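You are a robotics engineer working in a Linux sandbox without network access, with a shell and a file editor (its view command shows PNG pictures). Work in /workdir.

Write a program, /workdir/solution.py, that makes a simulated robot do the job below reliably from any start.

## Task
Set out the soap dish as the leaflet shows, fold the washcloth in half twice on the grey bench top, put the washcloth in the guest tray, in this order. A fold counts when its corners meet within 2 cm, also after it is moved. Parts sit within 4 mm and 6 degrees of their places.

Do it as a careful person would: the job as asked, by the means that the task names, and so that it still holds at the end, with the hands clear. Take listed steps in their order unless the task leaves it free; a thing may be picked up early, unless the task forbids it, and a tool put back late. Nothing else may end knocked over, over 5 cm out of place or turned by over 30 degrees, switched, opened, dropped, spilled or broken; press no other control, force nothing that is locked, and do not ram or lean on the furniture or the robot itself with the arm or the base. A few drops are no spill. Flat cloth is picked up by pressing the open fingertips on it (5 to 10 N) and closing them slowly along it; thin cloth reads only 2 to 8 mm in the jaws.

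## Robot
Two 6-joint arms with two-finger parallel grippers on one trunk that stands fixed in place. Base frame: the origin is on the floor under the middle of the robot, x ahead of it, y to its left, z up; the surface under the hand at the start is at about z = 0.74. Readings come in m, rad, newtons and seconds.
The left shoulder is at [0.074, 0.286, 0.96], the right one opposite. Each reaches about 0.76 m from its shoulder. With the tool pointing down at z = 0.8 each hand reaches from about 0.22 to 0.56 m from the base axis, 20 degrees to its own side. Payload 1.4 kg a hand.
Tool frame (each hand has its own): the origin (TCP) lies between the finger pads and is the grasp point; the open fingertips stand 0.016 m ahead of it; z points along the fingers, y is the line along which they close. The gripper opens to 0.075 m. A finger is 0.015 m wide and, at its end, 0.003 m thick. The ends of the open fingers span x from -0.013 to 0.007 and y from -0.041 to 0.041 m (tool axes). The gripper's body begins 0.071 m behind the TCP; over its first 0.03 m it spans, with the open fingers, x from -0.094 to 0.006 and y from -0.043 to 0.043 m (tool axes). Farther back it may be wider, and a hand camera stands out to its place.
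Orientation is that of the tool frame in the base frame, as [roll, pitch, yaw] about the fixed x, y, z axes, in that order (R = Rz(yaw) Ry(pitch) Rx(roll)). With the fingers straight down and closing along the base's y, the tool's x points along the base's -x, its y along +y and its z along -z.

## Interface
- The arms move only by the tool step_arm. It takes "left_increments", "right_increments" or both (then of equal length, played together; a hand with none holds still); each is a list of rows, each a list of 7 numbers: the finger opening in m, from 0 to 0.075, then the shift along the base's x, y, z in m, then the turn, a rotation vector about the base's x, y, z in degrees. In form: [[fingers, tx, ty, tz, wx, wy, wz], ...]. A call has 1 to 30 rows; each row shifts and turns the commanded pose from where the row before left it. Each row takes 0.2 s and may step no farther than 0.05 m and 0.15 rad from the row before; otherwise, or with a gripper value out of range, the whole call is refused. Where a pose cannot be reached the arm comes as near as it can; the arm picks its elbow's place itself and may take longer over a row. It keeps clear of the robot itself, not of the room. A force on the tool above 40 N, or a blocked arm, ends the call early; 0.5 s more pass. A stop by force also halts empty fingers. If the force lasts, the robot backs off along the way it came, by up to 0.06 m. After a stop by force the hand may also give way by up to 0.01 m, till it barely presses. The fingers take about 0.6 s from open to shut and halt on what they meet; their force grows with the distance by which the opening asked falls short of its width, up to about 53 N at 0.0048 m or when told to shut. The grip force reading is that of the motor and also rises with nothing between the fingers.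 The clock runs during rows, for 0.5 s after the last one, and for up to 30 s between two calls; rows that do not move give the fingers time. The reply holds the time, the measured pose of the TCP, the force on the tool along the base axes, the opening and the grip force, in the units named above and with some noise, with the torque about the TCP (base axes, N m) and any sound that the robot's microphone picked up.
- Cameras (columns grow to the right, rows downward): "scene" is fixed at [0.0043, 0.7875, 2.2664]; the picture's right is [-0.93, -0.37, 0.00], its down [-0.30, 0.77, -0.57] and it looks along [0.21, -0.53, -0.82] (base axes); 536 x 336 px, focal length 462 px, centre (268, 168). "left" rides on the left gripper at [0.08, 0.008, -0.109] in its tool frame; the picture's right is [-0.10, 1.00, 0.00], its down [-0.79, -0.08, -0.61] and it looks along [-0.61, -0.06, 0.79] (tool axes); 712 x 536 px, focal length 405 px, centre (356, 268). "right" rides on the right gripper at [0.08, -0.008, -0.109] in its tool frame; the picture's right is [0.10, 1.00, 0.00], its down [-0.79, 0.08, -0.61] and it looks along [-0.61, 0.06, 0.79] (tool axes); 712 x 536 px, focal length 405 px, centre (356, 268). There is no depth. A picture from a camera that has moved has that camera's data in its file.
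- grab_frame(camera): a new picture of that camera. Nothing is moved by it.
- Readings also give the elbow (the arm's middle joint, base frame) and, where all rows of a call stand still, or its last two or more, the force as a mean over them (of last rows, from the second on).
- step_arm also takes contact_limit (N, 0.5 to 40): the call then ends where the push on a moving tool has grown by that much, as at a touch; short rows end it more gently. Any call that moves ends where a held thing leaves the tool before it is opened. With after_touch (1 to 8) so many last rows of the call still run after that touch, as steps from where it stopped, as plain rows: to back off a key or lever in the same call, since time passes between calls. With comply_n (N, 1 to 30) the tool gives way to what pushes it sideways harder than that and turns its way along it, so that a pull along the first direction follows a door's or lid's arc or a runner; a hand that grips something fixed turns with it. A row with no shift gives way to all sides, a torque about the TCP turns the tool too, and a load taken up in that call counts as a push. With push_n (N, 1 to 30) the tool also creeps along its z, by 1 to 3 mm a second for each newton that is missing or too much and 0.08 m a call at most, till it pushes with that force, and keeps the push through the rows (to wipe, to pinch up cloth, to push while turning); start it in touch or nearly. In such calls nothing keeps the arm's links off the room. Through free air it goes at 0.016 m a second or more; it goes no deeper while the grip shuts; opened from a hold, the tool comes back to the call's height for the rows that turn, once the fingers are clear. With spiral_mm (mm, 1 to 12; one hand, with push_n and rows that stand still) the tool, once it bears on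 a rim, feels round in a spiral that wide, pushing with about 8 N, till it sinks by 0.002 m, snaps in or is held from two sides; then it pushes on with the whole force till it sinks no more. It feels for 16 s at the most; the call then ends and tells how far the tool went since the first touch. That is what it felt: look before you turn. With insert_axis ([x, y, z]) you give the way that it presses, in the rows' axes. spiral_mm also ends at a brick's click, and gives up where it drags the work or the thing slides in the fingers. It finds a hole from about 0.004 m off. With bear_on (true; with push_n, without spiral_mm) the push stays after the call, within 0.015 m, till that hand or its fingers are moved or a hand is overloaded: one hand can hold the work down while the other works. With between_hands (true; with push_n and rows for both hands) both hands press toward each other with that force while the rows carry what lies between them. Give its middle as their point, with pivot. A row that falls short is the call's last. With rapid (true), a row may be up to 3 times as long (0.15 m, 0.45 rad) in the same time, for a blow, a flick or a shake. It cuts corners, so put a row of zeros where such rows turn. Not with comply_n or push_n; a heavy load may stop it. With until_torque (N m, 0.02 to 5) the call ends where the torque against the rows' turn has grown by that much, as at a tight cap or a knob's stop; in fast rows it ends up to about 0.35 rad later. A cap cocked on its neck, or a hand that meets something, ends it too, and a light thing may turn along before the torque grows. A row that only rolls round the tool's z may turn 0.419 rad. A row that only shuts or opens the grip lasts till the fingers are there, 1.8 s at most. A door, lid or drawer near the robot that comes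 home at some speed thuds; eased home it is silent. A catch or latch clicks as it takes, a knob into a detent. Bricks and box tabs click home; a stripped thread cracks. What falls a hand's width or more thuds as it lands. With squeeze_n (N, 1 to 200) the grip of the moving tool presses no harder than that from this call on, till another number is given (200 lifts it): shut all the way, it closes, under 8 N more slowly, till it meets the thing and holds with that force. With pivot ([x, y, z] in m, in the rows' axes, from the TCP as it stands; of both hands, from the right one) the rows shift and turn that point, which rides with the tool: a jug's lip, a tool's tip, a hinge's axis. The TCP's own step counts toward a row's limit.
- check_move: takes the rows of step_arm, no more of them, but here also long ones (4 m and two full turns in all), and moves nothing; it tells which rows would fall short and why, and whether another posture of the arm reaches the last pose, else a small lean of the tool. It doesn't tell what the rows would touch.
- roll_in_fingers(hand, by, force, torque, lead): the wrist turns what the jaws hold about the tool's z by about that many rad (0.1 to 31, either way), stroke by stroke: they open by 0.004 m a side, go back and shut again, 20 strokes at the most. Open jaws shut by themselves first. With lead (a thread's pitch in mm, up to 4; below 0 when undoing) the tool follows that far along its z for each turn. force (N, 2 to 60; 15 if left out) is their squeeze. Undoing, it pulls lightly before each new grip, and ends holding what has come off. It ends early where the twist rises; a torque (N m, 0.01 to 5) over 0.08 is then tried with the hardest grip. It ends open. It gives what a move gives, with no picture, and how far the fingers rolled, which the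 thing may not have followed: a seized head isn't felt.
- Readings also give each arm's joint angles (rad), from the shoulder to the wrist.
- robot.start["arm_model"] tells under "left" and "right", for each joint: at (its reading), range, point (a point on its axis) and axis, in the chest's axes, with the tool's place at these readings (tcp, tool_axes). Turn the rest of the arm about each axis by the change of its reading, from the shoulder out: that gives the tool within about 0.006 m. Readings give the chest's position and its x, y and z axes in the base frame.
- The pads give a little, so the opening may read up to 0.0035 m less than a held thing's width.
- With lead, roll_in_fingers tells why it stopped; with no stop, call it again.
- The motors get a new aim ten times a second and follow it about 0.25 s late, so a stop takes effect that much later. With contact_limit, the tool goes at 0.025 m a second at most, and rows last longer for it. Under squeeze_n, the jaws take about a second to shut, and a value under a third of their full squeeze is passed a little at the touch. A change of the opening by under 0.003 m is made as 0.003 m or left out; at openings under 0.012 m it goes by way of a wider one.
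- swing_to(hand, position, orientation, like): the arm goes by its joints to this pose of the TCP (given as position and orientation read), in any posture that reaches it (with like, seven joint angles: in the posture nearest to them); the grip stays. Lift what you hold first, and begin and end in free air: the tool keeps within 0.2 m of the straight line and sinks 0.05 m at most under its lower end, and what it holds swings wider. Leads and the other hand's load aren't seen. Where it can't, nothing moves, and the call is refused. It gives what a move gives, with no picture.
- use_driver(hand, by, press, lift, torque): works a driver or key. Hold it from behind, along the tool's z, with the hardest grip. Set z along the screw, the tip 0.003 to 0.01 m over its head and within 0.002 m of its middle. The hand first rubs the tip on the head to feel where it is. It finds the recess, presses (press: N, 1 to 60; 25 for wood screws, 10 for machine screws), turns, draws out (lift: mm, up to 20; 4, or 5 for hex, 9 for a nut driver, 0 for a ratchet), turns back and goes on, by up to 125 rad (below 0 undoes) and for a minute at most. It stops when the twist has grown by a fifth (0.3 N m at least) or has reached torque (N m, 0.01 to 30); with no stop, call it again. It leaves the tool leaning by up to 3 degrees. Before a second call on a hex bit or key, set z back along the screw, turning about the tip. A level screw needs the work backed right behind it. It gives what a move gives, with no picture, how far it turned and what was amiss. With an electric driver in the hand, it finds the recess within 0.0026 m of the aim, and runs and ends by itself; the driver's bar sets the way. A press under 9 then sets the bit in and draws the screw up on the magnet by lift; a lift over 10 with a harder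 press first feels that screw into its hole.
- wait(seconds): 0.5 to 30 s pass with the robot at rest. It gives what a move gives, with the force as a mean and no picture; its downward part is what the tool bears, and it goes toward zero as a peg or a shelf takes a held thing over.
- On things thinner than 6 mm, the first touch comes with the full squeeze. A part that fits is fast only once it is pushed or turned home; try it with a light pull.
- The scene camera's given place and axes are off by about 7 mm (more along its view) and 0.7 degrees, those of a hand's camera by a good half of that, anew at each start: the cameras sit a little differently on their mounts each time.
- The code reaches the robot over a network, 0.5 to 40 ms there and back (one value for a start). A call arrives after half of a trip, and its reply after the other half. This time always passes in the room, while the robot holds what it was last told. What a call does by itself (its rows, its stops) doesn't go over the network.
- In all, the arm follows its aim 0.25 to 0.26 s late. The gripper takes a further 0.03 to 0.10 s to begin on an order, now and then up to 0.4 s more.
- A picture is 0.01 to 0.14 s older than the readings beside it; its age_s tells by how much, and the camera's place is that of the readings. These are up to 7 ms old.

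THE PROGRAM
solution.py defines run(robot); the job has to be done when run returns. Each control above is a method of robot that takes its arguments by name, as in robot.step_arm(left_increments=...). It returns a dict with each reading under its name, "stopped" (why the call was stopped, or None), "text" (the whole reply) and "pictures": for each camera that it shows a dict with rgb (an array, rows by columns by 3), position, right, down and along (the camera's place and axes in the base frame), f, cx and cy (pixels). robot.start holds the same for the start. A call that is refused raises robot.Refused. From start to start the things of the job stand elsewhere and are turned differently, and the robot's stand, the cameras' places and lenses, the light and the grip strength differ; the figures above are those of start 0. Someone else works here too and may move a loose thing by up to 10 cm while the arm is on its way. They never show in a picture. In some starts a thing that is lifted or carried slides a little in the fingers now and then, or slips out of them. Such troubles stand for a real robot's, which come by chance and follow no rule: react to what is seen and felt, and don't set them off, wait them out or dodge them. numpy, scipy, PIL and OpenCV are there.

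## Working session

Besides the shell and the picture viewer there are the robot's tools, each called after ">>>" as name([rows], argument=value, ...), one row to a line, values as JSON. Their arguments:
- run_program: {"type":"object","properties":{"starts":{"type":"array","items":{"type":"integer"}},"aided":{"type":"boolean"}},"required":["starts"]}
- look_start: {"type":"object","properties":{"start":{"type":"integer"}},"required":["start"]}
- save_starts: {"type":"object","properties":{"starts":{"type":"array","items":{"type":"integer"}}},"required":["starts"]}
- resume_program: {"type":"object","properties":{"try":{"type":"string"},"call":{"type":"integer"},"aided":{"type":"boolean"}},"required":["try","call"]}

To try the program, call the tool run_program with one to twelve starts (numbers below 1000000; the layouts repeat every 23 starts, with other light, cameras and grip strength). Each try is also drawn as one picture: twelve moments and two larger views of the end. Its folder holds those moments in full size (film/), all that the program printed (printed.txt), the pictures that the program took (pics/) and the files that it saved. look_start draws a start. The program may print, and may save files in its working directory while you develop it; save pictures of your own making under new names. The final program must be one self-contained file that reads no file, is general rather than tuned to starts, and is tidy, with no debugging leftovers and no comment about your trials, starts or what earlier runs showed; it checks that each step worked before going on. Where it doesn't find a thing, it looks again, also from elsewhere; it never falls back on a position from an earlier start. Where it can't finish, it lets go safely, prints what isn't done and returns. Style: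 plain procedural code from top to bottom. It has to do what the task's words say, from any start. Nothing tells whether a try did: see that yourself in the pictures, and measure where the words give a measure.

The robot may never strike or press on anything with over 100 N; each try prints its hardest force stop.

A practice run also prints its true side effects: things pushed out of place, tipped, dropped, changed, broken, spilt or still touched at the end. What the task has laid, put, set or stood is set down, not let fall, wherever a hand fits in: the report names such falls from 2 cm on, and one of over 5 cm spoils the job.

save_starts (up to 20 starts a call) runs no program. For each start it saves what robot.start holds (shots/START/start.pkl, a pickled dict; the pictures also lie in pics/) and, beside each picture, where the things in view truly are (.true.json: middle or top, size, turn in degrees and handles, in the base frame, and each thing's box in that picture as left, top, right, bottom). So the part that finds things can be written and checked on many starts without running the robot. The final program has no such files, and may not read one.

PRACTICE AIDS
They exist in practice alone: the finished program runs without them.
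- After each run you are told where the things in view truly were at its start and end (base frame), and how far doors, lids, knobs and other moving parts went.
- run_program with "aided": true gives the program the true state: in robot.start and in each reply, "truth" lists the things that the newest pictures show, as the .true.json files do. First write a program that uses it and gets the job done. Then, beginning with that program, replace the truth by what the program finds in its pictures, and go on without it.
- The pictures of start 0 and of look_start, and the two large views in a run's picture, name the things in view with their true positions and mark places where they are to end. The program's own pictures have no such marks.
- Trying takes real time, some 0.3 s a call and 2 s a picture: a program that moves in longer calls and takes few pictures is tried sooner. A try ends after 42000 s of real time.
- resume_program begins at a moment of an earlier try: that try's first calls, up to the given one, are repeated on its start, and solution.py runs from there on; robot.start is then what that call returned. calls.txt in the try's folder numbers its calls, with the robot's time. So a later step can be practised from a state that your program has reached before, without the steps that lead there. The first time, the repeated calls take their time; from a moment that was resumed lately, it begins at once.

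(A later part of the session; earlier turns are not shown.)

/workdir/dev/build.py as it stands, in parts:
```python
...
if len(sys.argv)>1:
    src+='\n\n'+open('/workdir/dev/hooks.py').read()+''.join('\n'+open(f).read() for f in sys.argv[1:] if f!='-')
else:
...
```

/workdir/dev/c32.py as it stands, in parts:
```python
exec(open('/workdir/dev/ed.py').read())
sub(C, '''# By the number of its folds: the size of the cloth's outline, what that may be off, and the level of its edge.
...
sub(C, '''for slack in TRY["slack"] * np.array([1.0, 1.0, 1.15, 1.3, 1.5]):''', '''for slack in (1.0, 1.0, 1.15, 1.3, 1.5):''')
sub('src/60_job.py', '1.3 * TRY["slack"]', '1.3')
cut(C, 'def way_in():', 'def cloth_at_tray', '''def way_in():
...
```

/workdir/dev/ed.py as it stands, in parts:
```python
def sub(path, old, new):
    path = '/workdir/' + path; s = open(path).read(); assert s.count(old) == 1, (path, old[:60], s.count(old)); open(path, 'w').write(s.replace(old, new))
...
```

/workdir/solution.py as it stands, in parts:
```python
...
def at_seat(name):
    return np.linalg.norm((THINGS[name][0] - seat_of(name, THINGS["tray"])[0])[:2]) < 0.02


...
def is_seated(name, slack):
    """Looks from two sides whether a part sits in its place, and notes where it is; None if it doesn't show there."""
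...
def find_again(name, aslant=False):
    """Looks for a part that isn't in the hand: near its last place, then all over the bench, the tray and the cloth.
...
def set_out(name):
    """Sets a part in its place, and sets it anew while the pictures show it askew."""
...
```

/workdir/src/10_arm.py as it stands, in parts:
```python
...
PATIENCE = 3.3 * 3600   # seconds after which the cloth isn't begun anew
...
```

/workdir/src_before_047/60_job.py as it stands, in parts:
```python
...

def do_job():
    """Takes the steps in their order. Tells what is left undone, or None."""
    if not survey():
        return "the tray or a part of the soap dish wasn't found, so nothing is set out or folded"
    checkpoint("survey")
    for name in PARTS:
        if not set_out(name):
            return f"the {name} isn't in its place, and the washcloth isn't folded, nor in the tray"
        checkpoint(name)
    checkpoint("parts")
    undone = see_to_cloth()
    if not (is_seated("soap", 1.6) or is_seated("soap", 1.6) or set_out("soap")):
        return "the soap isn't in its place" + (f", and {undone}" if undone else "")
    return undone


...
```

```bash
cd /workdir; cat src/40_parts.py
```

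```text
# ------------------------------------------------------------------ choosing how to take a part

LEANS = np.arange(-20, 36, 5) * DEG
SIDES = (0, -3, 3, -6, 6)   # sideways tilts that a grip may have, in degrees
GRIP_HEIGHT = {"dish": 0.008, "rest": 0.011, "soap": 0.009}   # of the fingertips above a part's foot
SEAT = {"dish": TRAY_FLOOR, "rest": TRAY_FLOOR + 0.004, "soap": TRAY_FLOOR + 0.026}   # its foot in the tray
RIM = {"dish": DECK, "rest": TRAY_FLOOR + 0.0185, "soap": TRAY_FLOOR + 0.026}          # what it has to clear


def grip_on(name, lean, flip=0.0, side=0.0, height=0.0):
    """The fingertips' pose in a part's own frame."""
    return (max(height, GRIP_HEIGHT[name]) + 0.007 * abs(np.sin(lean))) * UP, tool_axes(flip, lean, side)


def grip_costs(hand, name, poses, sides=(0,), spare=0.0):
    """For each pose of a part and each lean: the cost of the best grip in reach, and its flip and side tilt.
    It costs more where a joint has less room than spare, or the camera gets near the robot's stand."""
    choices = np.array([(flip, side * DEG) for flip in (0, np.pi) for side in sides])
    grips = [grip_on(name, lean, *choice) for lean in LEANS for choice in choices]
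    tips = [compose(pose, grip) for pose in poses for grip in grips]
    room = np.minimum(joints_for(hand, tips)[1], joints_for(hand, [raised(tip, 0.035) for tip in tips])[1])
    room = room.reshape(len(poses), len(LEANS), len(choices))
    costs = (abs(choices[:, 1]) / (2 * DEG) + ((LEANS[:, None] - 5 * DEG) / (22 * DEG)) ** 2
             + np.where(room > 0.015, 0.1 / (abs(room) + 0.05) + 20 * np.maximum(spare - room, 0), np.inf))
    costs += np.maximum(-camera_room(hand, tips), 0).reshape(costs.shape) / 0.002
    return costs.min(2), choices[costs.argmin(2)]


def clearance(without):
    """For each cell of the grid, how far it is to the bench's edges and to all things but this one."""
    free = ~BENCH["taken"] & (bench_margin(GRID) > -0.015)
    for name in THINGS.keys() - {without}:
        free &= beside(name) > 0
    return ndimage.distance_transform_edt(free) * CELL


def seat_of(name, tray):
    return compose(tray, flat_pose(0, POCKET_Y, SEAT[name], 0))


def at_seat(name):
    return np.linalg.norm((THINGS[name][0] - seat_of(name, THINGS["tray"])[0])[:2]) < 0.02


def plan_carry(name):
    """The hand and lean for a part, and the free spot to take it to first if it can't go to the tray at once."""
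    take = {hand: grip_costs(hand, name, [THINGS[name]], SIDES)[0][0] for hand in HANDS}
    put = grip_costs("right", name, [seat_of(name, THINGS["tray"])], SIDES + (-9, 9))[0][0]
    put += np.maximum(LEANS - 15 * DEG, 0) / (2.5 * DEG)   # with more lean the camera sees too little of the seat
    plans = [((take["right"] + put).min(), "right", LEANS[(take["right"] + put).argmin()], None)]
    free = clearance(name)[::10, ::10]
    cells = GRID[::10, ::10]
    near = (free > 0.055) & (abs(cells[..., 0] - 0.44) < 0.145) & (cells[..., 1] > THINGS["tray"][0][1])
    near &= np.linalg.norm(cells - ARM["right"]["point"][0][:2], axis=2) < 0.62
    spots = [flat_pose(*cell, BENCH_Z, yaw) for cell in cells[near] for yaw in np.arange(0, np.pi, 15 * DEG)]
    if spots and plans[0][0] > 3.5 and not at_seat(name):
        there = {hand: grip_costs(hand, name, spots, spare=0.1)[0] for hand in HANDS}
        onwards = (there["right"] + put).min(1) + np.repeat(0.1 / np.minimum(free[near], 0.08), 12)
        for hand in HANDS:
            costs = take[hand] + there[hand] + onwards[:, None]
            spot, lean = np.unravel_index(costs.argmin(), costs.shape)
            plans.append((costs.min() + 2, hand, LEANS[lean], spots[spot]))
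    cost, *plan = min(plans, key=lambda plan: plan[0])
    dbg("plan", name, [(round(float(p[0]), 1), p[1], round(p[2] / DEG), p[3] and ps(p[3])) for p in plans])
    return plan if np.isfinite(cost) else None


# ------------------------------------------------------------------ moving a part

def holds(hand, name):
    return abs(ARM[hand]["width"] - SHAPES[name]["size"][1] + 0.001) < 0.006


def cloth_beside(view, name, pose):
    """The cloth's outline, if it lies where the fingers take hold of a part."""
    outline = view and cloth_outline([view], pose[0], 0.008)
    sides = pose[0] + np.outer([-1, 1], (SHAPES[name]["size"][1] / 2 + 0.005) * pose[1][:, 1])
    return outline if outline and depth_in(outline["points"], sides).max() > -0.012 else None


def take_part(hand, name, lean):
    """Grips a part and lifts it a little. Gives its pose in the hand, or None."""
    pose, again = THINGS[name], at_seat(name)
    flip, side = grip_costs(hand, name, [pose], SIDES + (-9, 9))[1][0, abs(LEANS - lean).argmin()]
    aloft = not again and (pose[0][2] > BENCH_Z + 0.006 or pose[1][2, 2] < np.cos(15 * DEG))
    height = RIM[name] + 0.003 + BENCH_Z - pose[0][2] if again else 0.012 * aloft
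    grip = grip_on(name, lean, flip, side, height)
    park(OTHER[hand])
    ARM[hand]["grip"] = OPEN if again else min(OPEN, SHAPES[name]["size"][1] + 0.02)
    travel(hand, raised(compose(pose, grip), 0.045), 0.85)
    for above in (0.022, 0.0):
        view = still_look(hand)
        found = measure(view, name, pose, 0.02) or (aloft and fit_aslant(view, name, pose[0]))
        seen = found and turned_like(found["pose"], pose)
        if seen and apart(seen, pose) < (0.06 if aloft else 0.025):
            pose = seen if seen[1][2, 2] < np.cos(15 * DEG) else levelled(seen, seen[0][2])
        elif not again:
            return back_off(hand)
        dbg("take", name, ps(pose), "hand", ps(hand_pose(hand)))
        move({hand: raised(compose(pose, grip), above)}, 0.008, 0.0015)
    MARKS.pop(name, None)
    dbg("grip at", (hand_pose(hand)[0] - compose(pose, grip)[0]) * 1000, miss(hand, compose(pose, grip)))
    set_grip(hand, 0.0, 8, squeeze_n=25)
    dbg("width", ARM[hand]["width"])
    if not holds(hand, name) or (ARM[hand]["width"] > SHAPES[name]["size"][1] + 0.0005 and cloth_beside(view, name, pose)):
        return let_go(hand)
    held = compose(inverse(hand_pose(hand)), pose)
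    move({hand: raised(hand_pose(hand), 0.03)}, 0.01)
    upright = inverse(grip_on(name, lean, flip))
    held = part_in_hand(still_look(hand), name, (held[0] * [1, 0, 1], upright[1]))
    if held and inverse(held)[0][2] > grip[0][2] + 0.009:   # it has slid down to the very tips, so it is put back
        dbg("slid", inverse(held)[0][2] - grip[0][2])
        move({hand: compose(pose, inverse(held))}, 0.005, touching=True)
        held = None
    return held or let_go(hand)


def part_in_hand(view, name, held, thorough=True):
    """Measures anew how a part lies in the hand; None if it is gone."""
    if not holds(view["camera"], name):
        return None
    part, spread = compose(view["hand"], held), np.r_[0.005, 0.003, 0.003, 1.5 * DEG, 5 * DEG, 2 * DEG]
    depth = max(SHAPES[name]["size"][2] - inverse(held)[0][2], 0)   # of the grip
    slips = [(shift, LEVEL) for shift in (0 * X, -0.01 * X, 0.01 * X, -0.45 * depth * UP, -0.88 * depth * UP)]
    slips += [(0 * X, turn(pitch * Y)) for pitch in (-0.2, 0.2)]
    for count, share in ((1, 0.6), (len(slips), 0.42))[thorough:]:
        starts = [compose(part, slip) for slip in slips[:count]]
        found = best_fit(view, name, starts, spread, 0.005, {}, share, 15)
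        if found:
            dbg("held", name, compose(inverse(part), found["pose"])[0] * 1000, turn_of(part[1].T @ found["pose"][1]) / DEG)
            return compose(inverse(view["hand"]), found["pose"])
    return held


def let_go(hand):
    set_grip(hand, OPEN, 4)
    back_off(hand)


def hand_for(hand, goal, held):
    """The fingertips' pose that puts the held part at the goal, tipped sideways if it is out of reach otherwise."""
    for side in (0, -2, 2, -4, 4, -6, 6, -9, 9):
        tipped = goal[0] + 0.029 * abs(side) * DEG * UP, goal[1] @ turn(side * DEG * X)
        pose = compose(tipped, inverse(held))
        if in_reach(hand, [pose, raised(pose, 0.02)], 0.005):
            return pose
    return None


def carry(hand, name, held, goal, height):
    """Takes the held part to this height over the goal, turned the way that is in reach. Gives that goal."""
    def ease(end):
        pose = compose(end, inverse(held))
        facing = abs(wrap(yaw_of(pose[1]) + np.pi - bearing(hand, end[0]))) < 2.1
        return (joints_for(hand, [pose])[1][0] + (hand_for(hand, end, held) is not None) + facing
                + 2 * (camera_room(hand, [pose])[0] > -0.01))

    goal = max(goal, compose(goal, flat_pose(0, 0, 0, np.pi)), key=ease)
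    end = raised(hand_for(hand, goal, held) or compose(goal, inverse(held)), height)
    way = np.array([tip_pose(hand, q)[0][:2] for q in np.linspace(ARM[hand]["q"], lifted_joints(hand, end), 12)])
    clear = (np.linalg.norm(GRID[BENCH["taken"]] - way[:, None], axis=2) < 0.06).sum() < 50
    travel(hand, end, 0.797 if clear else 0.83)   # low, in case it slips
    THINGS[name] = compose(hand_pose(hand), held)
    return goal


def set_on_bench(hand, name, held, spot):
    """Sets the held part down at a spot, or beside it if something has come to lie there."""
    for _ in range(4):
        spot = carry(hand, name, held, spot, 0.025)
        held = part_in_hand(still_look(hand), name, held)
        if not held:
            break
        THINGS[name] = spot
        move({hand: raised(compose(spot, inverse(held)), -0.005)}, 0.005, touching=True)
        dbg("set on bench", compose(hand_pose(hand), held)[0][2] - BENCH_Z)
        if compose(hand_pose(hand), held)[0][2] < BENCH_Z + 0.008:
            break
        BENCH["taken"] |= np.linalg.norm(GRID - spot[0][:2], axis=2) < 0.04
        cells = GRID[(clearance(name) > 0.055) & (GRID[..., 0] > 0.31)]
        spot = np.r_[min(cells, key=lambda cell: np.linalg.norm(cell - spot[0][:2] + [0.02, 0])), BENCH_Z], spot[1]
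    let_go(hand)
    return bool(held)


def draw_pose(hand, name, outwards, behind):
    """The pose of the shut fingertips behind a part or on it, and their tilt; None if that is out of reach."""
    (position, axes), size = THINGS[name], SHAPES[name]["size"]
    if behind:
        spot = position + (size[1] / 2 + 0.022) * outwards + 0.012 * UP
    else:
        spot = position - 0.2 * size[0] * axes[:, 0] * (axes[:, 0] @ outwards)
        spot[2] += 0.007 if name == "dish" else size[2] + 0.003
    yaw = bearing(hand, spot)
    for tilt in np.arange(*((24, 47) if behind else (15, 66)), 2) * DEG:
        # Far out the hand lies so low that its camera has to be at its side.
        for roll in [wrap(yaw_of(axes) - yaw, np.pi)] if tilt < 48 * DEG else [-np.pi / 2, np.pi / 2]:
            pose = tipped((spot, tool_axes(yaw + roll)), heading(yaw), tilt)
            if in_reach(hand, [pose, raised(pose, 0.02)], 0.06 if tilt < 40 * DEG else 0.0):
                return pose, tilt
    return None


def plan_draw(name):
    """How to slide a part into reach: the hand, its pose, the shift, and whether it hooks behind the part.
    A pressed fingertip draws a part along its length only, since sideways it would tip it over."""
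    (position, axes), free, plans = THINGS[name], clearance(name), []
    lengths = np.array([0.04, 0.06, 0.08, 0.1])
    for angle in np.arange(0, 360, 15):
        outwards, behind = axes @ heading(angle * DEG), name != "dish" and angle % 180 == 90
        if outwards[0] < 0.2 or not (behind or name == "dish" or abs(wrap(angle, 180)) <= 30):
            continue
        ends = [(position - length * outwards, axes) for length in lengths]
        room = np.minimum.accumulate([free[tuple(((end[0][:2] - GRID[0, 0]) // CELL).astype(int))] for end in ends])
        costs = np.min([grip_costs(hand, name, ends)[0].min(1) for hand in HANDS] + [np.full(4, 12.0)], axis=0)
        costs += lengths / 0.04 + np.maximum(0.05 - room, 0) / 0.005 + 2 * abs(np.sin(angle * DEG))
        for hand in HANDS:
            start = draw_pose(hand, name, outwards, behind)
            if start and outwards @ heading(bearing(hand, position)) > 0.3:
                plans.append((costs.min() + (start[1] / (25 * DEG)) ** 2, hand, start[0],
                              -(lengths[costs.argmin()] + 0.01) * outwards, behind))
    dbg("draws", [(round(float(p[0]), 1), p[1], p[3][:2].round(3).tolist(), p[4]) for p in sorted(plans, key=lambda p: p[0])[:3]])
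    return min(plans, key=lambda plan: plan[0])[1:] if plans else None


def draw_nearer(name):
    """Slides a part that is out of reach towards the robot with the shut fingertips."""
    plan, (position, axes) = plan_draw(name), THINGS[name]
    if not plan:
        return
    hand, pose, shift, behind = plan
    park(OTHER[hand])
    ARM[hand]["grip"] = OPEN
    travel(hand, (pose[0] - (0.075 if behind else 0.045) * pose[1][:, 2] + 0.02 * UP, pose[1]), 0.85)
    found = measure(still_look(hand), name, THINGS[name], 0.02)
    if not found:
        return back_off(hand)
    pose = pose[0] + found["pose"][0] - position, pose[1]
    set_grip(hand, 0.0, 4, squeeze_n=25)
    move({hand: raised(pose, 0.022 if behind else 0.008)}, 0.01, 0.003)
    move({hand: pose}, 0.005, touching=True)
    if not behind:
        press([hand], 4)
    dbg("draw", name, hand, shift, ps(hand_pose(hand)), pose[0], pose[1][:, 2])
    end = (pose if behind else hand_pose(hand))[0] + shift
    move({hand: (end, pose[1])}, 0.005, touching=True, push=0 if behind else 4)
    dbg("drawn", ps(hand_pose(hand)))
    if behind:
        move({hand: raised((end - 0.008 * unit(shift), pose[1]), 0.02)}, 0.008)
    move({hand: (hand_pose(hand)[0] - 0.02 * pose[1][:, 2] + 0.04 * UP, pose[1])}, 0.01)
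    set_grip(hand, OPEN, 3)
    MARKS.pop(name, None)
    THINGS[name] = position + shift - 0.01 * unit(shift), axes


# ------------------------------------------------------------------ seating a part

def around(name, tray, part=None):
    """The tray and the parts that come before this one, in their places; also this one, if its pose is given."""
    things = {"tray": tray} | {other: seat_of(other, tray) for other in PARTS[:PARTS.index(name)]}
    return things | {name: part} if part else things


def without(things, name):
    return {other: pose for other, pose in things.items() if other != name}


def tray_in_view(view, things, anew):
    """The tray's pose as a close picture shows it; with anew it may have been shifted a little."""
    tray, spread = things["tray"], np.r_[0.003, 0.003, 0.002, 0.5 * DEG, 0.5 * DEG, 0.7 * DEG] * (2 if anew else 0.5)
    starts = [tray]
    if anew:
        starts += [compose(tray, (shift, LEVEL)) for shift in (0.012 * Y, -0.012 * Y, 0.008 * X, -0.008 * X)]
    found = best_fit(view, "tray", starts, spread, 0.007 if anew else 0.0025, without(things, "tray"), 0.5, 40)
    dbg("tray in view", found and (compose(inverse(tray), found["pose"])[0] * 1000, turn_of(tray[1].T @ found["pose"][1]) / DEG))
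    return found and found["pose"]


def tray_by_dish(view, things, anew):
    """The tray's pose as the dish in its pocket shows it."""
    spread = np.r_[0.003, 0.003, 0.002, 0.5 * DEG, 0.5 * DEG, 0.7 * DEG] * (1.5 if anew else 0.5)
    found = best_fit(view, "dish", [things["dish"]], spread, 0.005 if anew else 0.003, without(things, "dish"), 0.55, 22)
    dbg("dish in view", found and (compose(inverse(things["dish"]), found["pose"])[0] * 1000, turn_of(things["dish"][1].T @ found["pose"][1]) / DEG))
    return found and compose(found["pose"], inverse(flat_pose(0, POCKET_Y, SEAT["dish"], 0)))


def look_at_seat(hand, name, job, anew=False):
    """Measures the held part and its seat in one picture and notes them in job; False if one of them is gone."""
    view = still_look(hand)
    job["held"] = part_in_hand(view, name, job["held"], anew)
    if not job["held"]:
        return False
    part = compose(view["hand"], job["held"])
    seen = tray_in_view(view, around(name, job["tray"], part), anew)
    by_dish = name != "dish" and tray_by_dish(view, around(name, seen or job["tray"], part), anew)
    if by_dish and (not seen or abs(compose(inverse(seat_of(name, seen)), seat_of(name, by_dish))[0][1]) < 0.003):
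        seen = by_dish   # unless it lies farther aside than its pocket lets it
    job["tray"] = seen or job["tray"]
    seat = seat_of(name, job["tray"])
    if name == "soap":
        seat = compose(seat, (ASKEW["rest"][:3] * [0.6, 0.6, 0], yaw_matrix(0.6 * ASKEW["rest"][5])))
    job.update(part=part, seat=turned_like(seat, part))
    job["lies"] = compose(inverse(job["seat"]), part)
    dbg("lies", name, job["lies"][0] * 1000, turn_of(job["lies"][1]) / DEG, true_lie(name))
    return bool(seen) or not anew


def hand_over_seat(hand, job, lie):
    """The fingertips' pose that gives the held part this pose in its seat's frame."""
    goal = compose(job["seat"], lie)
    return hand_for(hand, goal, job["held"]) or compose(goal, inverse(job["held"]))


def hover(hand, name, job, lie):
    move({hand: hand_over_seat(hand, job, lie)}, 0.008, 0.0015)
    return look_at_seat(hand, name, job)


def line_up(hand, name, job, lie, within, nudges=4):
    """Nudges the held part, at its present height, till the pictures show it over this place."""
    for _ in range(nudges):
        shift = job["seat"][1] @ (lie[0] - job["lies"][0]) * [1, 1, 0]
        yaw = wrap(yaw_of(lie[1]) - yaw_of(job["lies"][1]))
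        astray = np.linalg.norm([*shift, 0.04 * yaw])
        if astray < within:
            break
        if astray > 0.006:
            move({hand: (hand_pose(hand)[0] + shift, yaw_matrix(yaw) @ hand_pose(hand)[1])}, 0.008, 0.0015)
        else:
            nudge(hand, job["part"][0], shift, yaw)
        if not look_at_seat(hand, name, job):
            return False
    return True


def sink(hand, name, job, heights):
    """Lowers the held part straight down, by way of these heights over its seat, and looks where it has got to."""
    start, height = hand_pose(hand), job["lies"][0][2]
    for lower in heights:
        settle(hand, raised(start, lower - height), 0.0011)
    return look_at_seat(hand, name, job)


def lower_dish(hand, job):
    """Dips a corner of the dish into the pocket and slides it against both walls. Let go, it then drops in."""
    half = SHAPES["dish"]["size"] / 2

    def dipped(corner, height, gap=0.0045):
        axes, low = turn([-8 * DEG * corner[1], 5 * DEG * corner[0], 0]), corner * half
        return low - axes @ low - gap * corner + height * UP, axes

    def ease(corner):
        poses = [compose(compose(job["seat"], dipped(corner, 0.005, gap)), inverse(job["held"])) for gap in (0.0045, -0.006)]
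        return min(*joints_for(hand, poses)[1], 0.1) - max(np.arccos(-poses[0][1][2, 2]) - 25 * DEG, 0) / 4

    def depth():
        return compose(job["lies"], (corner * half, LEVEL))[0][2]

    corner = max((x * X + y * Y for x in (1, -1) for y in (1, -1)), key=ease)
    over, inside = dipped(corner, 0.012), dipped(corner, 0.0022)
    dbg("corner", corner, ease(corner), over[0] * 1000)
    for _ in range(3):
        if not (hover(hand, "dish", job, over) and line_up(hand, "dish", job, over, 0.0015)
                and sink(hand, "dish", job, [inside[0][2]])):
            return
        if depth() < 0.0048:
            break
    for beyond in (0.003, 0.007, 0.012):
        short = (corner * -job["lies"][0])[:2]
        dbg("low corner", depth() * 1000, short * 1000)
        if short.max() < 0.0002 or depth() > 0.0065:
            break
        way = corner * np.r_[np.maximum(short, 0) + np.where(short > 0.0002, beyond, 0.002), 0]
        nudge(hand, job["part"][0], job["seat"][1] @ way * [1, 1, 0] + (0.0025 - depth()) * UP)
        if not look_at_seat(hand, "dish", job, True):
            break


def lower_rest(hand, job):
    """Lowers the rest till it is well inside the dish, with the fingertips still above the rim."""
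    depth, aim = RIM["rest"] - SEAT["rest"], 0.0
    for _ in range(4):
        over = aim * X + (depth + 0.003) * UP, LEVEL
        if not (hover(hand, "rest", job, over) and line_up(hand, "rest", job, over, 0.001)):
            return
        before = job["held"]
        if not sink(hand, "rest", job, [depth, 0.0065]):
            return
        risen = (before[1].T @ job["held"][1])[2, 0]   # its front end, if the rim has tipped it in the fingers
        if abs(risen) > 0.07:
            aim -= 0.002 * np.sign(risen)
        elif job["lies"][0][2] < depth - 0.005:
            line_up(hand, "rest", job, (0 * X, LEVEL), 0.0013, 2)
            return


def lower_soap(hand, job):
    over = 0.005 * UP, LEVEL
    if hover(hand, "soap", job, over) and line_up(hand, "soap", job, over, 0.0015) and sink(hand, "soap", job, [0.0015]):
        line_up(hand, "soap", job, over, 0.0011)


def set_in_tray(hand, name, held):
    """Takes the held part to its seat, lines it up in pictures that show both, lowers it and lets go."""
    job, depth = {"held": held}, RIM[name] - SEAT[name]
    for last in (False, True):
        job["tray"] = THINGS["tray"]
        carry(hand, name, job["held"], seat_of(name, job["tray"]), depth + 0.035)
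        if look_at_seat(hand, name, job, True) or not job["held"] or last:
            break
        back_off(hand)
        find_tray_with(OTHER[hand])
    if job["held"] and hover(hand, name, job, ((depth + 0.016) * UP, LEVEL)):
        {"dish": lower_dish, "rest": lower_rest, "soap": lower_soap}[name](hand, job)
    let_go(hand)
    if job["held"]:
        THINGS[name] = job["seat"]
        note_tray(job["tray"])
    return bool(job["held"])


def note_tray(pose):
    """The tray slides easily; once it has, it is a new landmark."""
    if apart(pose, THINGS["tray"], 0.1) > 0.005:
        MARKS.pop("tray", None)
        THINGS["tray"] = levelled(pose, BENCH_Z)


def find_tray_with(hand):
    """Looks for the tray near its last place, with the hand that holds nothing."""
    guess = THINGS["tray"]
    for distance in (0.42, 0.36):
        found = measure(go_look(hand, guess[0], distance, lean=-20 * DEG, floor=0.88), "tray", guess, 0.14)
        if found:
            guess = found["pose"]
    note_tray(guess)
    park(hand)


def fits_at_seat(view, name):
    """Fits a part as if it sat in its seat, on the rim, and with each end or side on the rim.
    For each of these: the share of its edges that fit, and its shift and turn from the seat."""
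    tray = tray_in_view(view, around(name, THINGS["tray"], seat_of(name, THINGS["tray"])), True)
    if not tray:
        return None
    note_tray(tray)
    if name != "dish":
        tray = tray_by_dish(view, around(name, tray, seat_of(name, tray)), True) or tray
    seat, rise, size = seat_of(name, tray), RIM[name] - SEAT[name], SHAPES[name]["size"]
    lies = [(0 * UP, LEVEL), (rise * UP, LEVEL)]
    lies += [(0.004 * way + rise / 2 * UP, turn(np.cross(way, UP) * rise / abs(way @ size))) for way in (X, -X, Y, -Y)]
    spread = np.r_[0.003, 0.003, 0.002, 1.5 * DEG, 1.5 * DEG, 3 * DEG]
    fits = [fit(view, name, compose(seat, lie), spread, 0.005, around(name, tray)) for lie in lies]
    if not all(fits):
        return None
    lies = [compose(inverse(seat), found["pose"]) for found in fits]
    return np.array([np.r_[found["share"], lie[0], turn_of(lie[1])] for found, lie in zip(fits, lies)])


def is_seated(name, slack):
    """Looks from two sides whether a part sits in its place, and notes where it is; None if it doesn't show there."""
    tables = []
    for swing, lean in np.array([(15, -20), (-30, 10), (50, -5)]) * DEG:
        view = go_look("right", seat_of(name, THINGS["tray"])[0], 0.2, swing, lean, above=10 * DEG, floor=0.83)
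        table = fits_at_seat(view, name) if view else None
        if table is not None:
            tables.append(table)
        elif not tables:
            find_tray_with("right")
        if len(tables) == 2:
            break
    if not tables:
        return None
    table = np.mean(tables, axis=0)
    best = table[np.argmax(table[:, 0] + 0.03 * (np.arange(len(table)) == 0))]
    dbg("seated", name, len(tables), table[:, 0].round(2), best[1:4] * 1000, best[4:] / DEG, true_lie(name))
    if best[0] < {"dish": 0.5, "rest": 0.3, "soap": 0.42}[name]:
        return None
    ASKEW[name] = best[1:]
    THINGS[name] = compose(seat_of(name, THINGS["tray"]), (best[1:4], turn(best[4:])))
    astray = best[1:3] + {"dish": 0, "rest": 0.5 * ASKEW["dish"][:2], "soap": -0.5 * ASKEW["rest"][:2]}[name]
    within = {"dish": 0.0032, "rest": 0.003, "soap": 0.0024}[name]
    return bool(max(np.linalg.norm(astray) / within, best[3] / 0.0035, np.linalg.norm(best[4:6]) / (3.2 * DEG),
                    abs(best[6]) / (4 * DEG)) < slack)


def fit_aslant(view, name, place):
    """The best fit of a part that lies on something near this place, at any height and slope."""
    slopes = [turn(slope) for slope in (0 * X, 0.25 * X, -0.25 * X, 0.25 * Y, -0.25 * Y, 0.6 * X, -0.6 * X)]
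    pivot = 0.7 * SHAPES[name]["size"][2] * UP
    guesses = [pose for level in (0.008, 0.028) for pose in candidates([view], name, 2, place, 0.12, BENCH_Z + level)]
    starts = [compose(guess, (pivot - slope @ pivot, slope)) for guess in guesses for slope in slopes]
    spread = np.r_[0.008, 0.008, 0.006, 6 * DEG, 6 * DEG, 5 * DEG]
    return starts and best_fit(view, name, starts, spread, 0.007, around(name, THINGS["tray"]), least_share(name, starts[0][0]), 30)


def find_aslant(name, place):
    """Looks for a part that has fallen onto the tray or the cloth near this place, till two pictures agree on it."""
    hand, seen = nearest_hand(place), []
    for swing in np.array([-25, 35, -60, 5]) * DEG:
        view = go_look(hand, np.r_[place[:2], BENCH_Z + 0.02], 0.25, swing, above=10 * DEG)
        found = view and fit_aslant(view, name, place)
        if found and any(apart(turned_like(found["pose"], pose), pose, 0.04) < 0.012 for pose in seen):
            THINGS[name] = found["pose"]
            dbg("found aslant", name, ps(found["pose"]), np.arccos(found["pose"][1][2, 2]) / DEG)
            return True
        if found:
            seen.append(found["pose"])
            place = found["pose"][0]
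        elif swing > 0 and not seen:
            break
    return False


def find_again(name, aslant=False):
    """Looks for a part that isn't in the hand: near its last place, then all over the bench, the tray and the cloth.
    With aslant, or near the cloth, it is first taken to lie on something."""
    last, heap = THINGS[name], cloth_outline([look("scene")], work_place(), span=0.36)
    places = [seat_of(name, THINGS["tray"])[0], well_middle()] + ([heap["middle"]] if heap else [])
    aslant = aslant or (heap and np.linalg.norm((last[0] - heap["middle"])[:2]) < 0.16)
    if aslant and find_aslant(name, last[0]):
        return True
    if confirm(name, levelled(last, BENCH_Z)) or (not aslant and find_aslant(name, last[0])) or find(name):
        return True
    return any(find_aslant(name, place) for place in places)


def bring_to_tray(name):
    """Takes a part from where it is to its seat, by way of a nearer spot if need be. Tells whether it may lie there."""
    for attempt in range(12):
        plan = plan_carry(name)
        if plan:
            hand, lean, spot = plan
            held = take_part(hand, name, lean)
            if held and spot and set_on_bench(hand, name, held, spot):
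                continue
            if held and not spot and set_in_tray(hand, name, held):
                return True
        else:
            draw_nearer(name)
        if at_seat(name):
            return True
        if not find_again(name, attempt % 3 == 2):
            break
        if not at_seat(name) and (attempt % 2 or THINGS[name][0][2] < BENCH_Z + 0.006):
            pull_cloth_from(name)
    return False


def set_out(name):
    """Sets a part in its place, and sets it anew while the pictures show it askew."""
    for slack in (1.0, 1.0, 1.0, 1.1, 1.2, 1.3, 1.5):
        if not bring_to_tray(name):
            break
        seated = is_seated(name, slack)
        if seated:
            return True
        if seated is None and not find_again(name):
            break
    return False
```

```bash
cd /workdir; grep -n -B2 -A8 "def on_plane" src/*.py; grep -l on_plane dev/*.py | tr '\n' ' '; for d in runs/04[2-5]_*; do awk -v d=$d '/CHECKPOINT stowed/{f=1} f&&/seated soap|tray in view|dish in view/{print d, $0}' $d/dbg.txt | cut -c1-200; done | head -70
```

```text
src/20_see.py-14-
src/20_see.py-15-
src/20_see.py:16:def on_plane(view, pixels, z):
src/20_see.py-17-    rays = np.c_[(pixels - view["centre"]) / view["f"], np.ones(len(pixels))] @ view["pose"][1].T
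src/20_see.py-18-    return view["pose"][0] + rays * ((z - view["pose"][0][2]) / np.minimum(rays[:, 2:], -1e-3))
src/20_see.py-19-
src/20_see.py-20-
src/20_see.py-21-def sample(image, pixels):
src/20_see.py-22-    """Interpolated values of an image at pixels given as an array of rows by columns by 2."""
src/20_see.py-23-    pixels = pixels.astype(np.float32)
src/20_see.py-24-    return cv2.remap(image, pixels[..., 0], pixels[..., 1], cv2.INTER_LINEAR, borderMode=cv2.BORDER_REPLICATE)
runs/042_start111 [583] tray in view (array([ 0.171 ,  1.5974, -0.436 ]), array([ 0.4943, -0.2063, -0.1777]))
runs/042_start111 [583] dish in view (array([ 0.9584, -0.8446,  0.6335]), array([ 0.0074,  0.0155, -0.0111]))
runs/042_start111 [586] tray in view (array([ 1.9351,  1.9311, -0.5483]), array([ 0.4022, -0.0163, -0.0925]))
runs/042_start111 [586] dish in view (array([ 0.8043, -0.5896, -0.002 ]), array([ 0.0253, -0.6082, -0.1993]))
runs/042_start111 [586] seated soap 2 [0.7  0.7  0.69 0.57 0.68 0.76] [ 2.0529 -0.6305  0.589 ] [-0.1879 -0.0026  0.591 ] TRUE [ 3.3 -1.2  0. ] yaw 0.0 tilt 0
```

```bash
cd /workdir; cat > /tmp/e.py <<'EOF'
exec(open('/workdir/dev/ed.py').read())
J='src/60_job.py'
s=open('src/20_see.py').read(); a=s.index('def on_plane'); b=s.index('def sample'); open('dev/hooks.py','a').write('\n'+s[a:b].rstrip()+'\n'); open('src/20_see.py','w').write(s[:a]+s[b:])
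sub(J,'''def do_job():''','''def see_to_soap():
    """Checks the soap again after the work beside it, and sets it anew if it has been pushed off its place."""
    seated = is_seated("soap", 1.6) or is_seated("soap", 1.6)
    if seated is None and find_again("soap") and at_seat("soap"):
        return True
    return seated or set_out("soap")


def do_job():''')
sub(J,'if not (is_seated("soap", 1.6) or is_seated("soap", 1.6) or set_out("soap")):','if not see_to_soap():')
EOF
python3 /tmp/e.py; python3 dev/build.py dev/e16.py; (cd dev; timeout 500 python3 fake.py 032_start61 "ROBOT['began']=time.time(); SHUT[0]=0.008; b=fold_twice(); s=put_in_tray(b); print('RESULT', s and is_stowed(*s)); clear_hands()" 2>&1 | tail -2 | cut -c1-200); python3 dev/build.py; python3 dev/lint.py; python3 -c "import solution"; cp solution.py solution_047.py.bak; tail -62 solution.py; grep -n "#" solution.py | grep -v "# ---" | cut -c1-170
```

```text
RESULT True
time 408.99999999999994 calls 506 cpu 6.674263659
unused globals ['run']
dups set()
long lines 4 words ['print(']
    return None


# ------------------------------------------------------------------ the job

def see_to_cloth():
    """Folds the cloth and lays it in the tray; if it gets there untidy, takes it out and begins anew.
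    Tells what is left undone, or None."""
    for tries_left in reversed(range(7)):
        box = fold_twice()
        if not box:
            return "the washcloth isn't folded, nor in the tray"
        stowed = put_in_tray(box)
        if stowed and is_stowed(*stowed):
            return None
        if stowed and (not tries_left or patience_used() > 1):
            break
        if stowed:
            shake_out(stowed[0])
    return "the washcloth doesn't lie neatly folded in the tray"


def see_to_soap():
    """Checks the soap again after the work beside it, and sets it anew if it has been pushed off its place."""
    seated = is_seated("soap", 1.6) or is_seated("soap", 1.6)
    if seated is None and find_again("soap") and at_seat("soap"):
        return True
    return seated or set_out("soap")


def do_job():
    """Takes the steps in their order. Tells what is left undone, or None."""
    if not survey():
        return "the tray or a part of the soap dish wasn't found, so nothing is set out or folded"
    for name in PARTS:
        if not set_out(name):
            return f"the {name} isn't in its place, and the washcloth isn't folded, nor in the tray"
    undone = see_to_cloth()
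    if not see_to_soap():
        return "the soap isn't in its place" + (f", and {undone}" if undone else "")
    return undone


def clear_hands():
    """Sets down whatever a hand still holds, and takes both hands away."""
    for hand in HANDS:
        if ARM[hand]["grip"] == 0 and ARM[hand]["width"] > 0.002:
            position, axes = hand_pose(hand)
            move({hand: (np.r_[position[:2], BENCH_Z + 0.008], axes)}, 0.01, touching=True, contact_limit=10)
            let_go(hand)
    for hand in HANDS:
        park(hand)


def run(robot):
    set_up(robot)
    try:
        undone = do_job()
    except robot.Refused as refusal:
        undone = f"the job was broken off, because a call was refused ({refusal})"
    clear_hands()
    print(f"Not done: {undone}." if undone else "The soap dish is set out, and the folded washcloth lies in the tray.")
23:PATIENCE = 3.3 * 3600   # seconds after which the cloth isn't begun anew
25:ROBOT = {}    # the link to the robot, its last reply and when the job began
26:ARM = {}      # by hand: model, calibration and state of the command
27:THINGS = {}   # by name: where the thing was last measured
28:MARKS = {}    # by name: the things that haven't been moved since, as landmarks
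29:SIGHTS = []   # measurements of landmarks, for the calibration
30:BENCH = {}    # the bench top's front and left edges
31:ASKEW = {}    # by name: how a seated part lies off its place, in the tray's axes
96:TIP = np.array([-0.001, 0.0, 0.016])   # between the fingertips, in the tool frame
98:FRICTION = np.array([0.0055, 0.021, 0.016, 0.010, 0.009, 0.010])   # how far a joint trails
99:STIFFNESS = np.array([80.0, 80.0, 80.0, 10.0, 10.0, 10.0])         # of the joints, in N m/rad
101:# Spread of an arm's errors: joint zeros, shift and tilt of its base, shift and turn of its hand, sag.
228:        limits[2, 0] = 0.69   # the elbow stays bent, since a stretched arm is hard to steer
397:            break   # what it held is gone
434:# Convex pieces of the finger on the tool's +y side (y from its pad), in the tool frame.
437:APEX = np.array([0.0062, 0.0388, 0.0150])   # the corner of an open fingertip that the camera sees on top
533:# Weights of log red, green and blue that are high on a material.
624:BLOOM = 0.4   # pixels by which blur moves an edge to its dark side, for each unit of its steepness
1092:SIDES = (0, -3, 3, -6, 6)   # sideways tilts that a grip may have, in degrees
1093:GRIP_HEIGHT = {"dish": 0.008, "rest": 0.011, "soap": 0.009}   # of the fingertips above a part's foot
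1094:SEAT = {"dish": TRAY_FLOOR, "rest": TRAY_FLOOR + 0.004, "soap": TRAY_FLOOR + 0.026}   # its foot in the tray
1095:RIM = {"dish": DECK, "rest": TRAY_FLOOR + 0.0185, "soap": TRAY_FLOOR + 0.026}          # what it has to clear
1137:    put += np.maximum(LEANS - 15 * DEG, 0) / (2.5 * DEG)   # with more lean the camera sees too little of the seat
1195:    if held and inverse(held)[0][2] > grip[0][2] + 0.009:   # it has slid down to the very tips, so it is put back
1206:    depth = max(SHAPES[name]["size"][2] - inverse(held)[0][2], 0)   # of the grip
1244:    travel(hand, end, 0.797 if clear else 0.83)   # low, in case it slips
1277:        # Far out the hand lies so low that its camera has to be at its side.
1373:        seen = by_dish   # unless it lies farther aside than its pocket lets it
1462:        risen = (before[1].T @ job["held"][1])[2, 0]   # its front end, if the rim has tipped it in the fingers
1636:SIDE = 0.272    # of the cloth when it lies flat
1637:FINE = 0.001    # cell of its outline
1638:BLUNT = 12      # the cost of taking a place on the outline that is no corner
1640:# By the number of its folds: the size of the cloth's outline; how far that size, its sides and its corners
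1641:# may be off; and the level of its edge.
1645:CORNERS_APART = (0.0, 0.0155, 0.019)   # the most that is put up with, by the number of folds
1646:CLOTH = {"aim": 0.003}                 # how far beyond the middle of its sides it is pinched for the first fold
1781:    overshot = folds == 2 and far_side > SIDE / 2 + slack * 0.0115   # the upper layers then hide the lower ones' ends
1963:    for cost, across in enumerate(np.array([45, 70, -45, 90, 20, 0, -20]) * DEG):   # best across an edge
2083:    sweep = ((0.28, 0.29), (0.25, 0.24), (0.2, 0.205), (0.08, 0.2))   # combs the lower corners backwards
2104:    shares = []   # how much of the cloth lay open before each attempt since the last shake
2249:    end += 0.005 * way - 0.003 * ahead   # the upper layers creep back and outwards as they are laid down and carried
2283:            CLOTH["aim"] = 0.0035 - CLOTH["aim"]   # another aim, lest the fold goes askew in the same way again
2296:# The way of the fingertips across the compartment: how far past its middle, how high, and their tilt in degrees.
```

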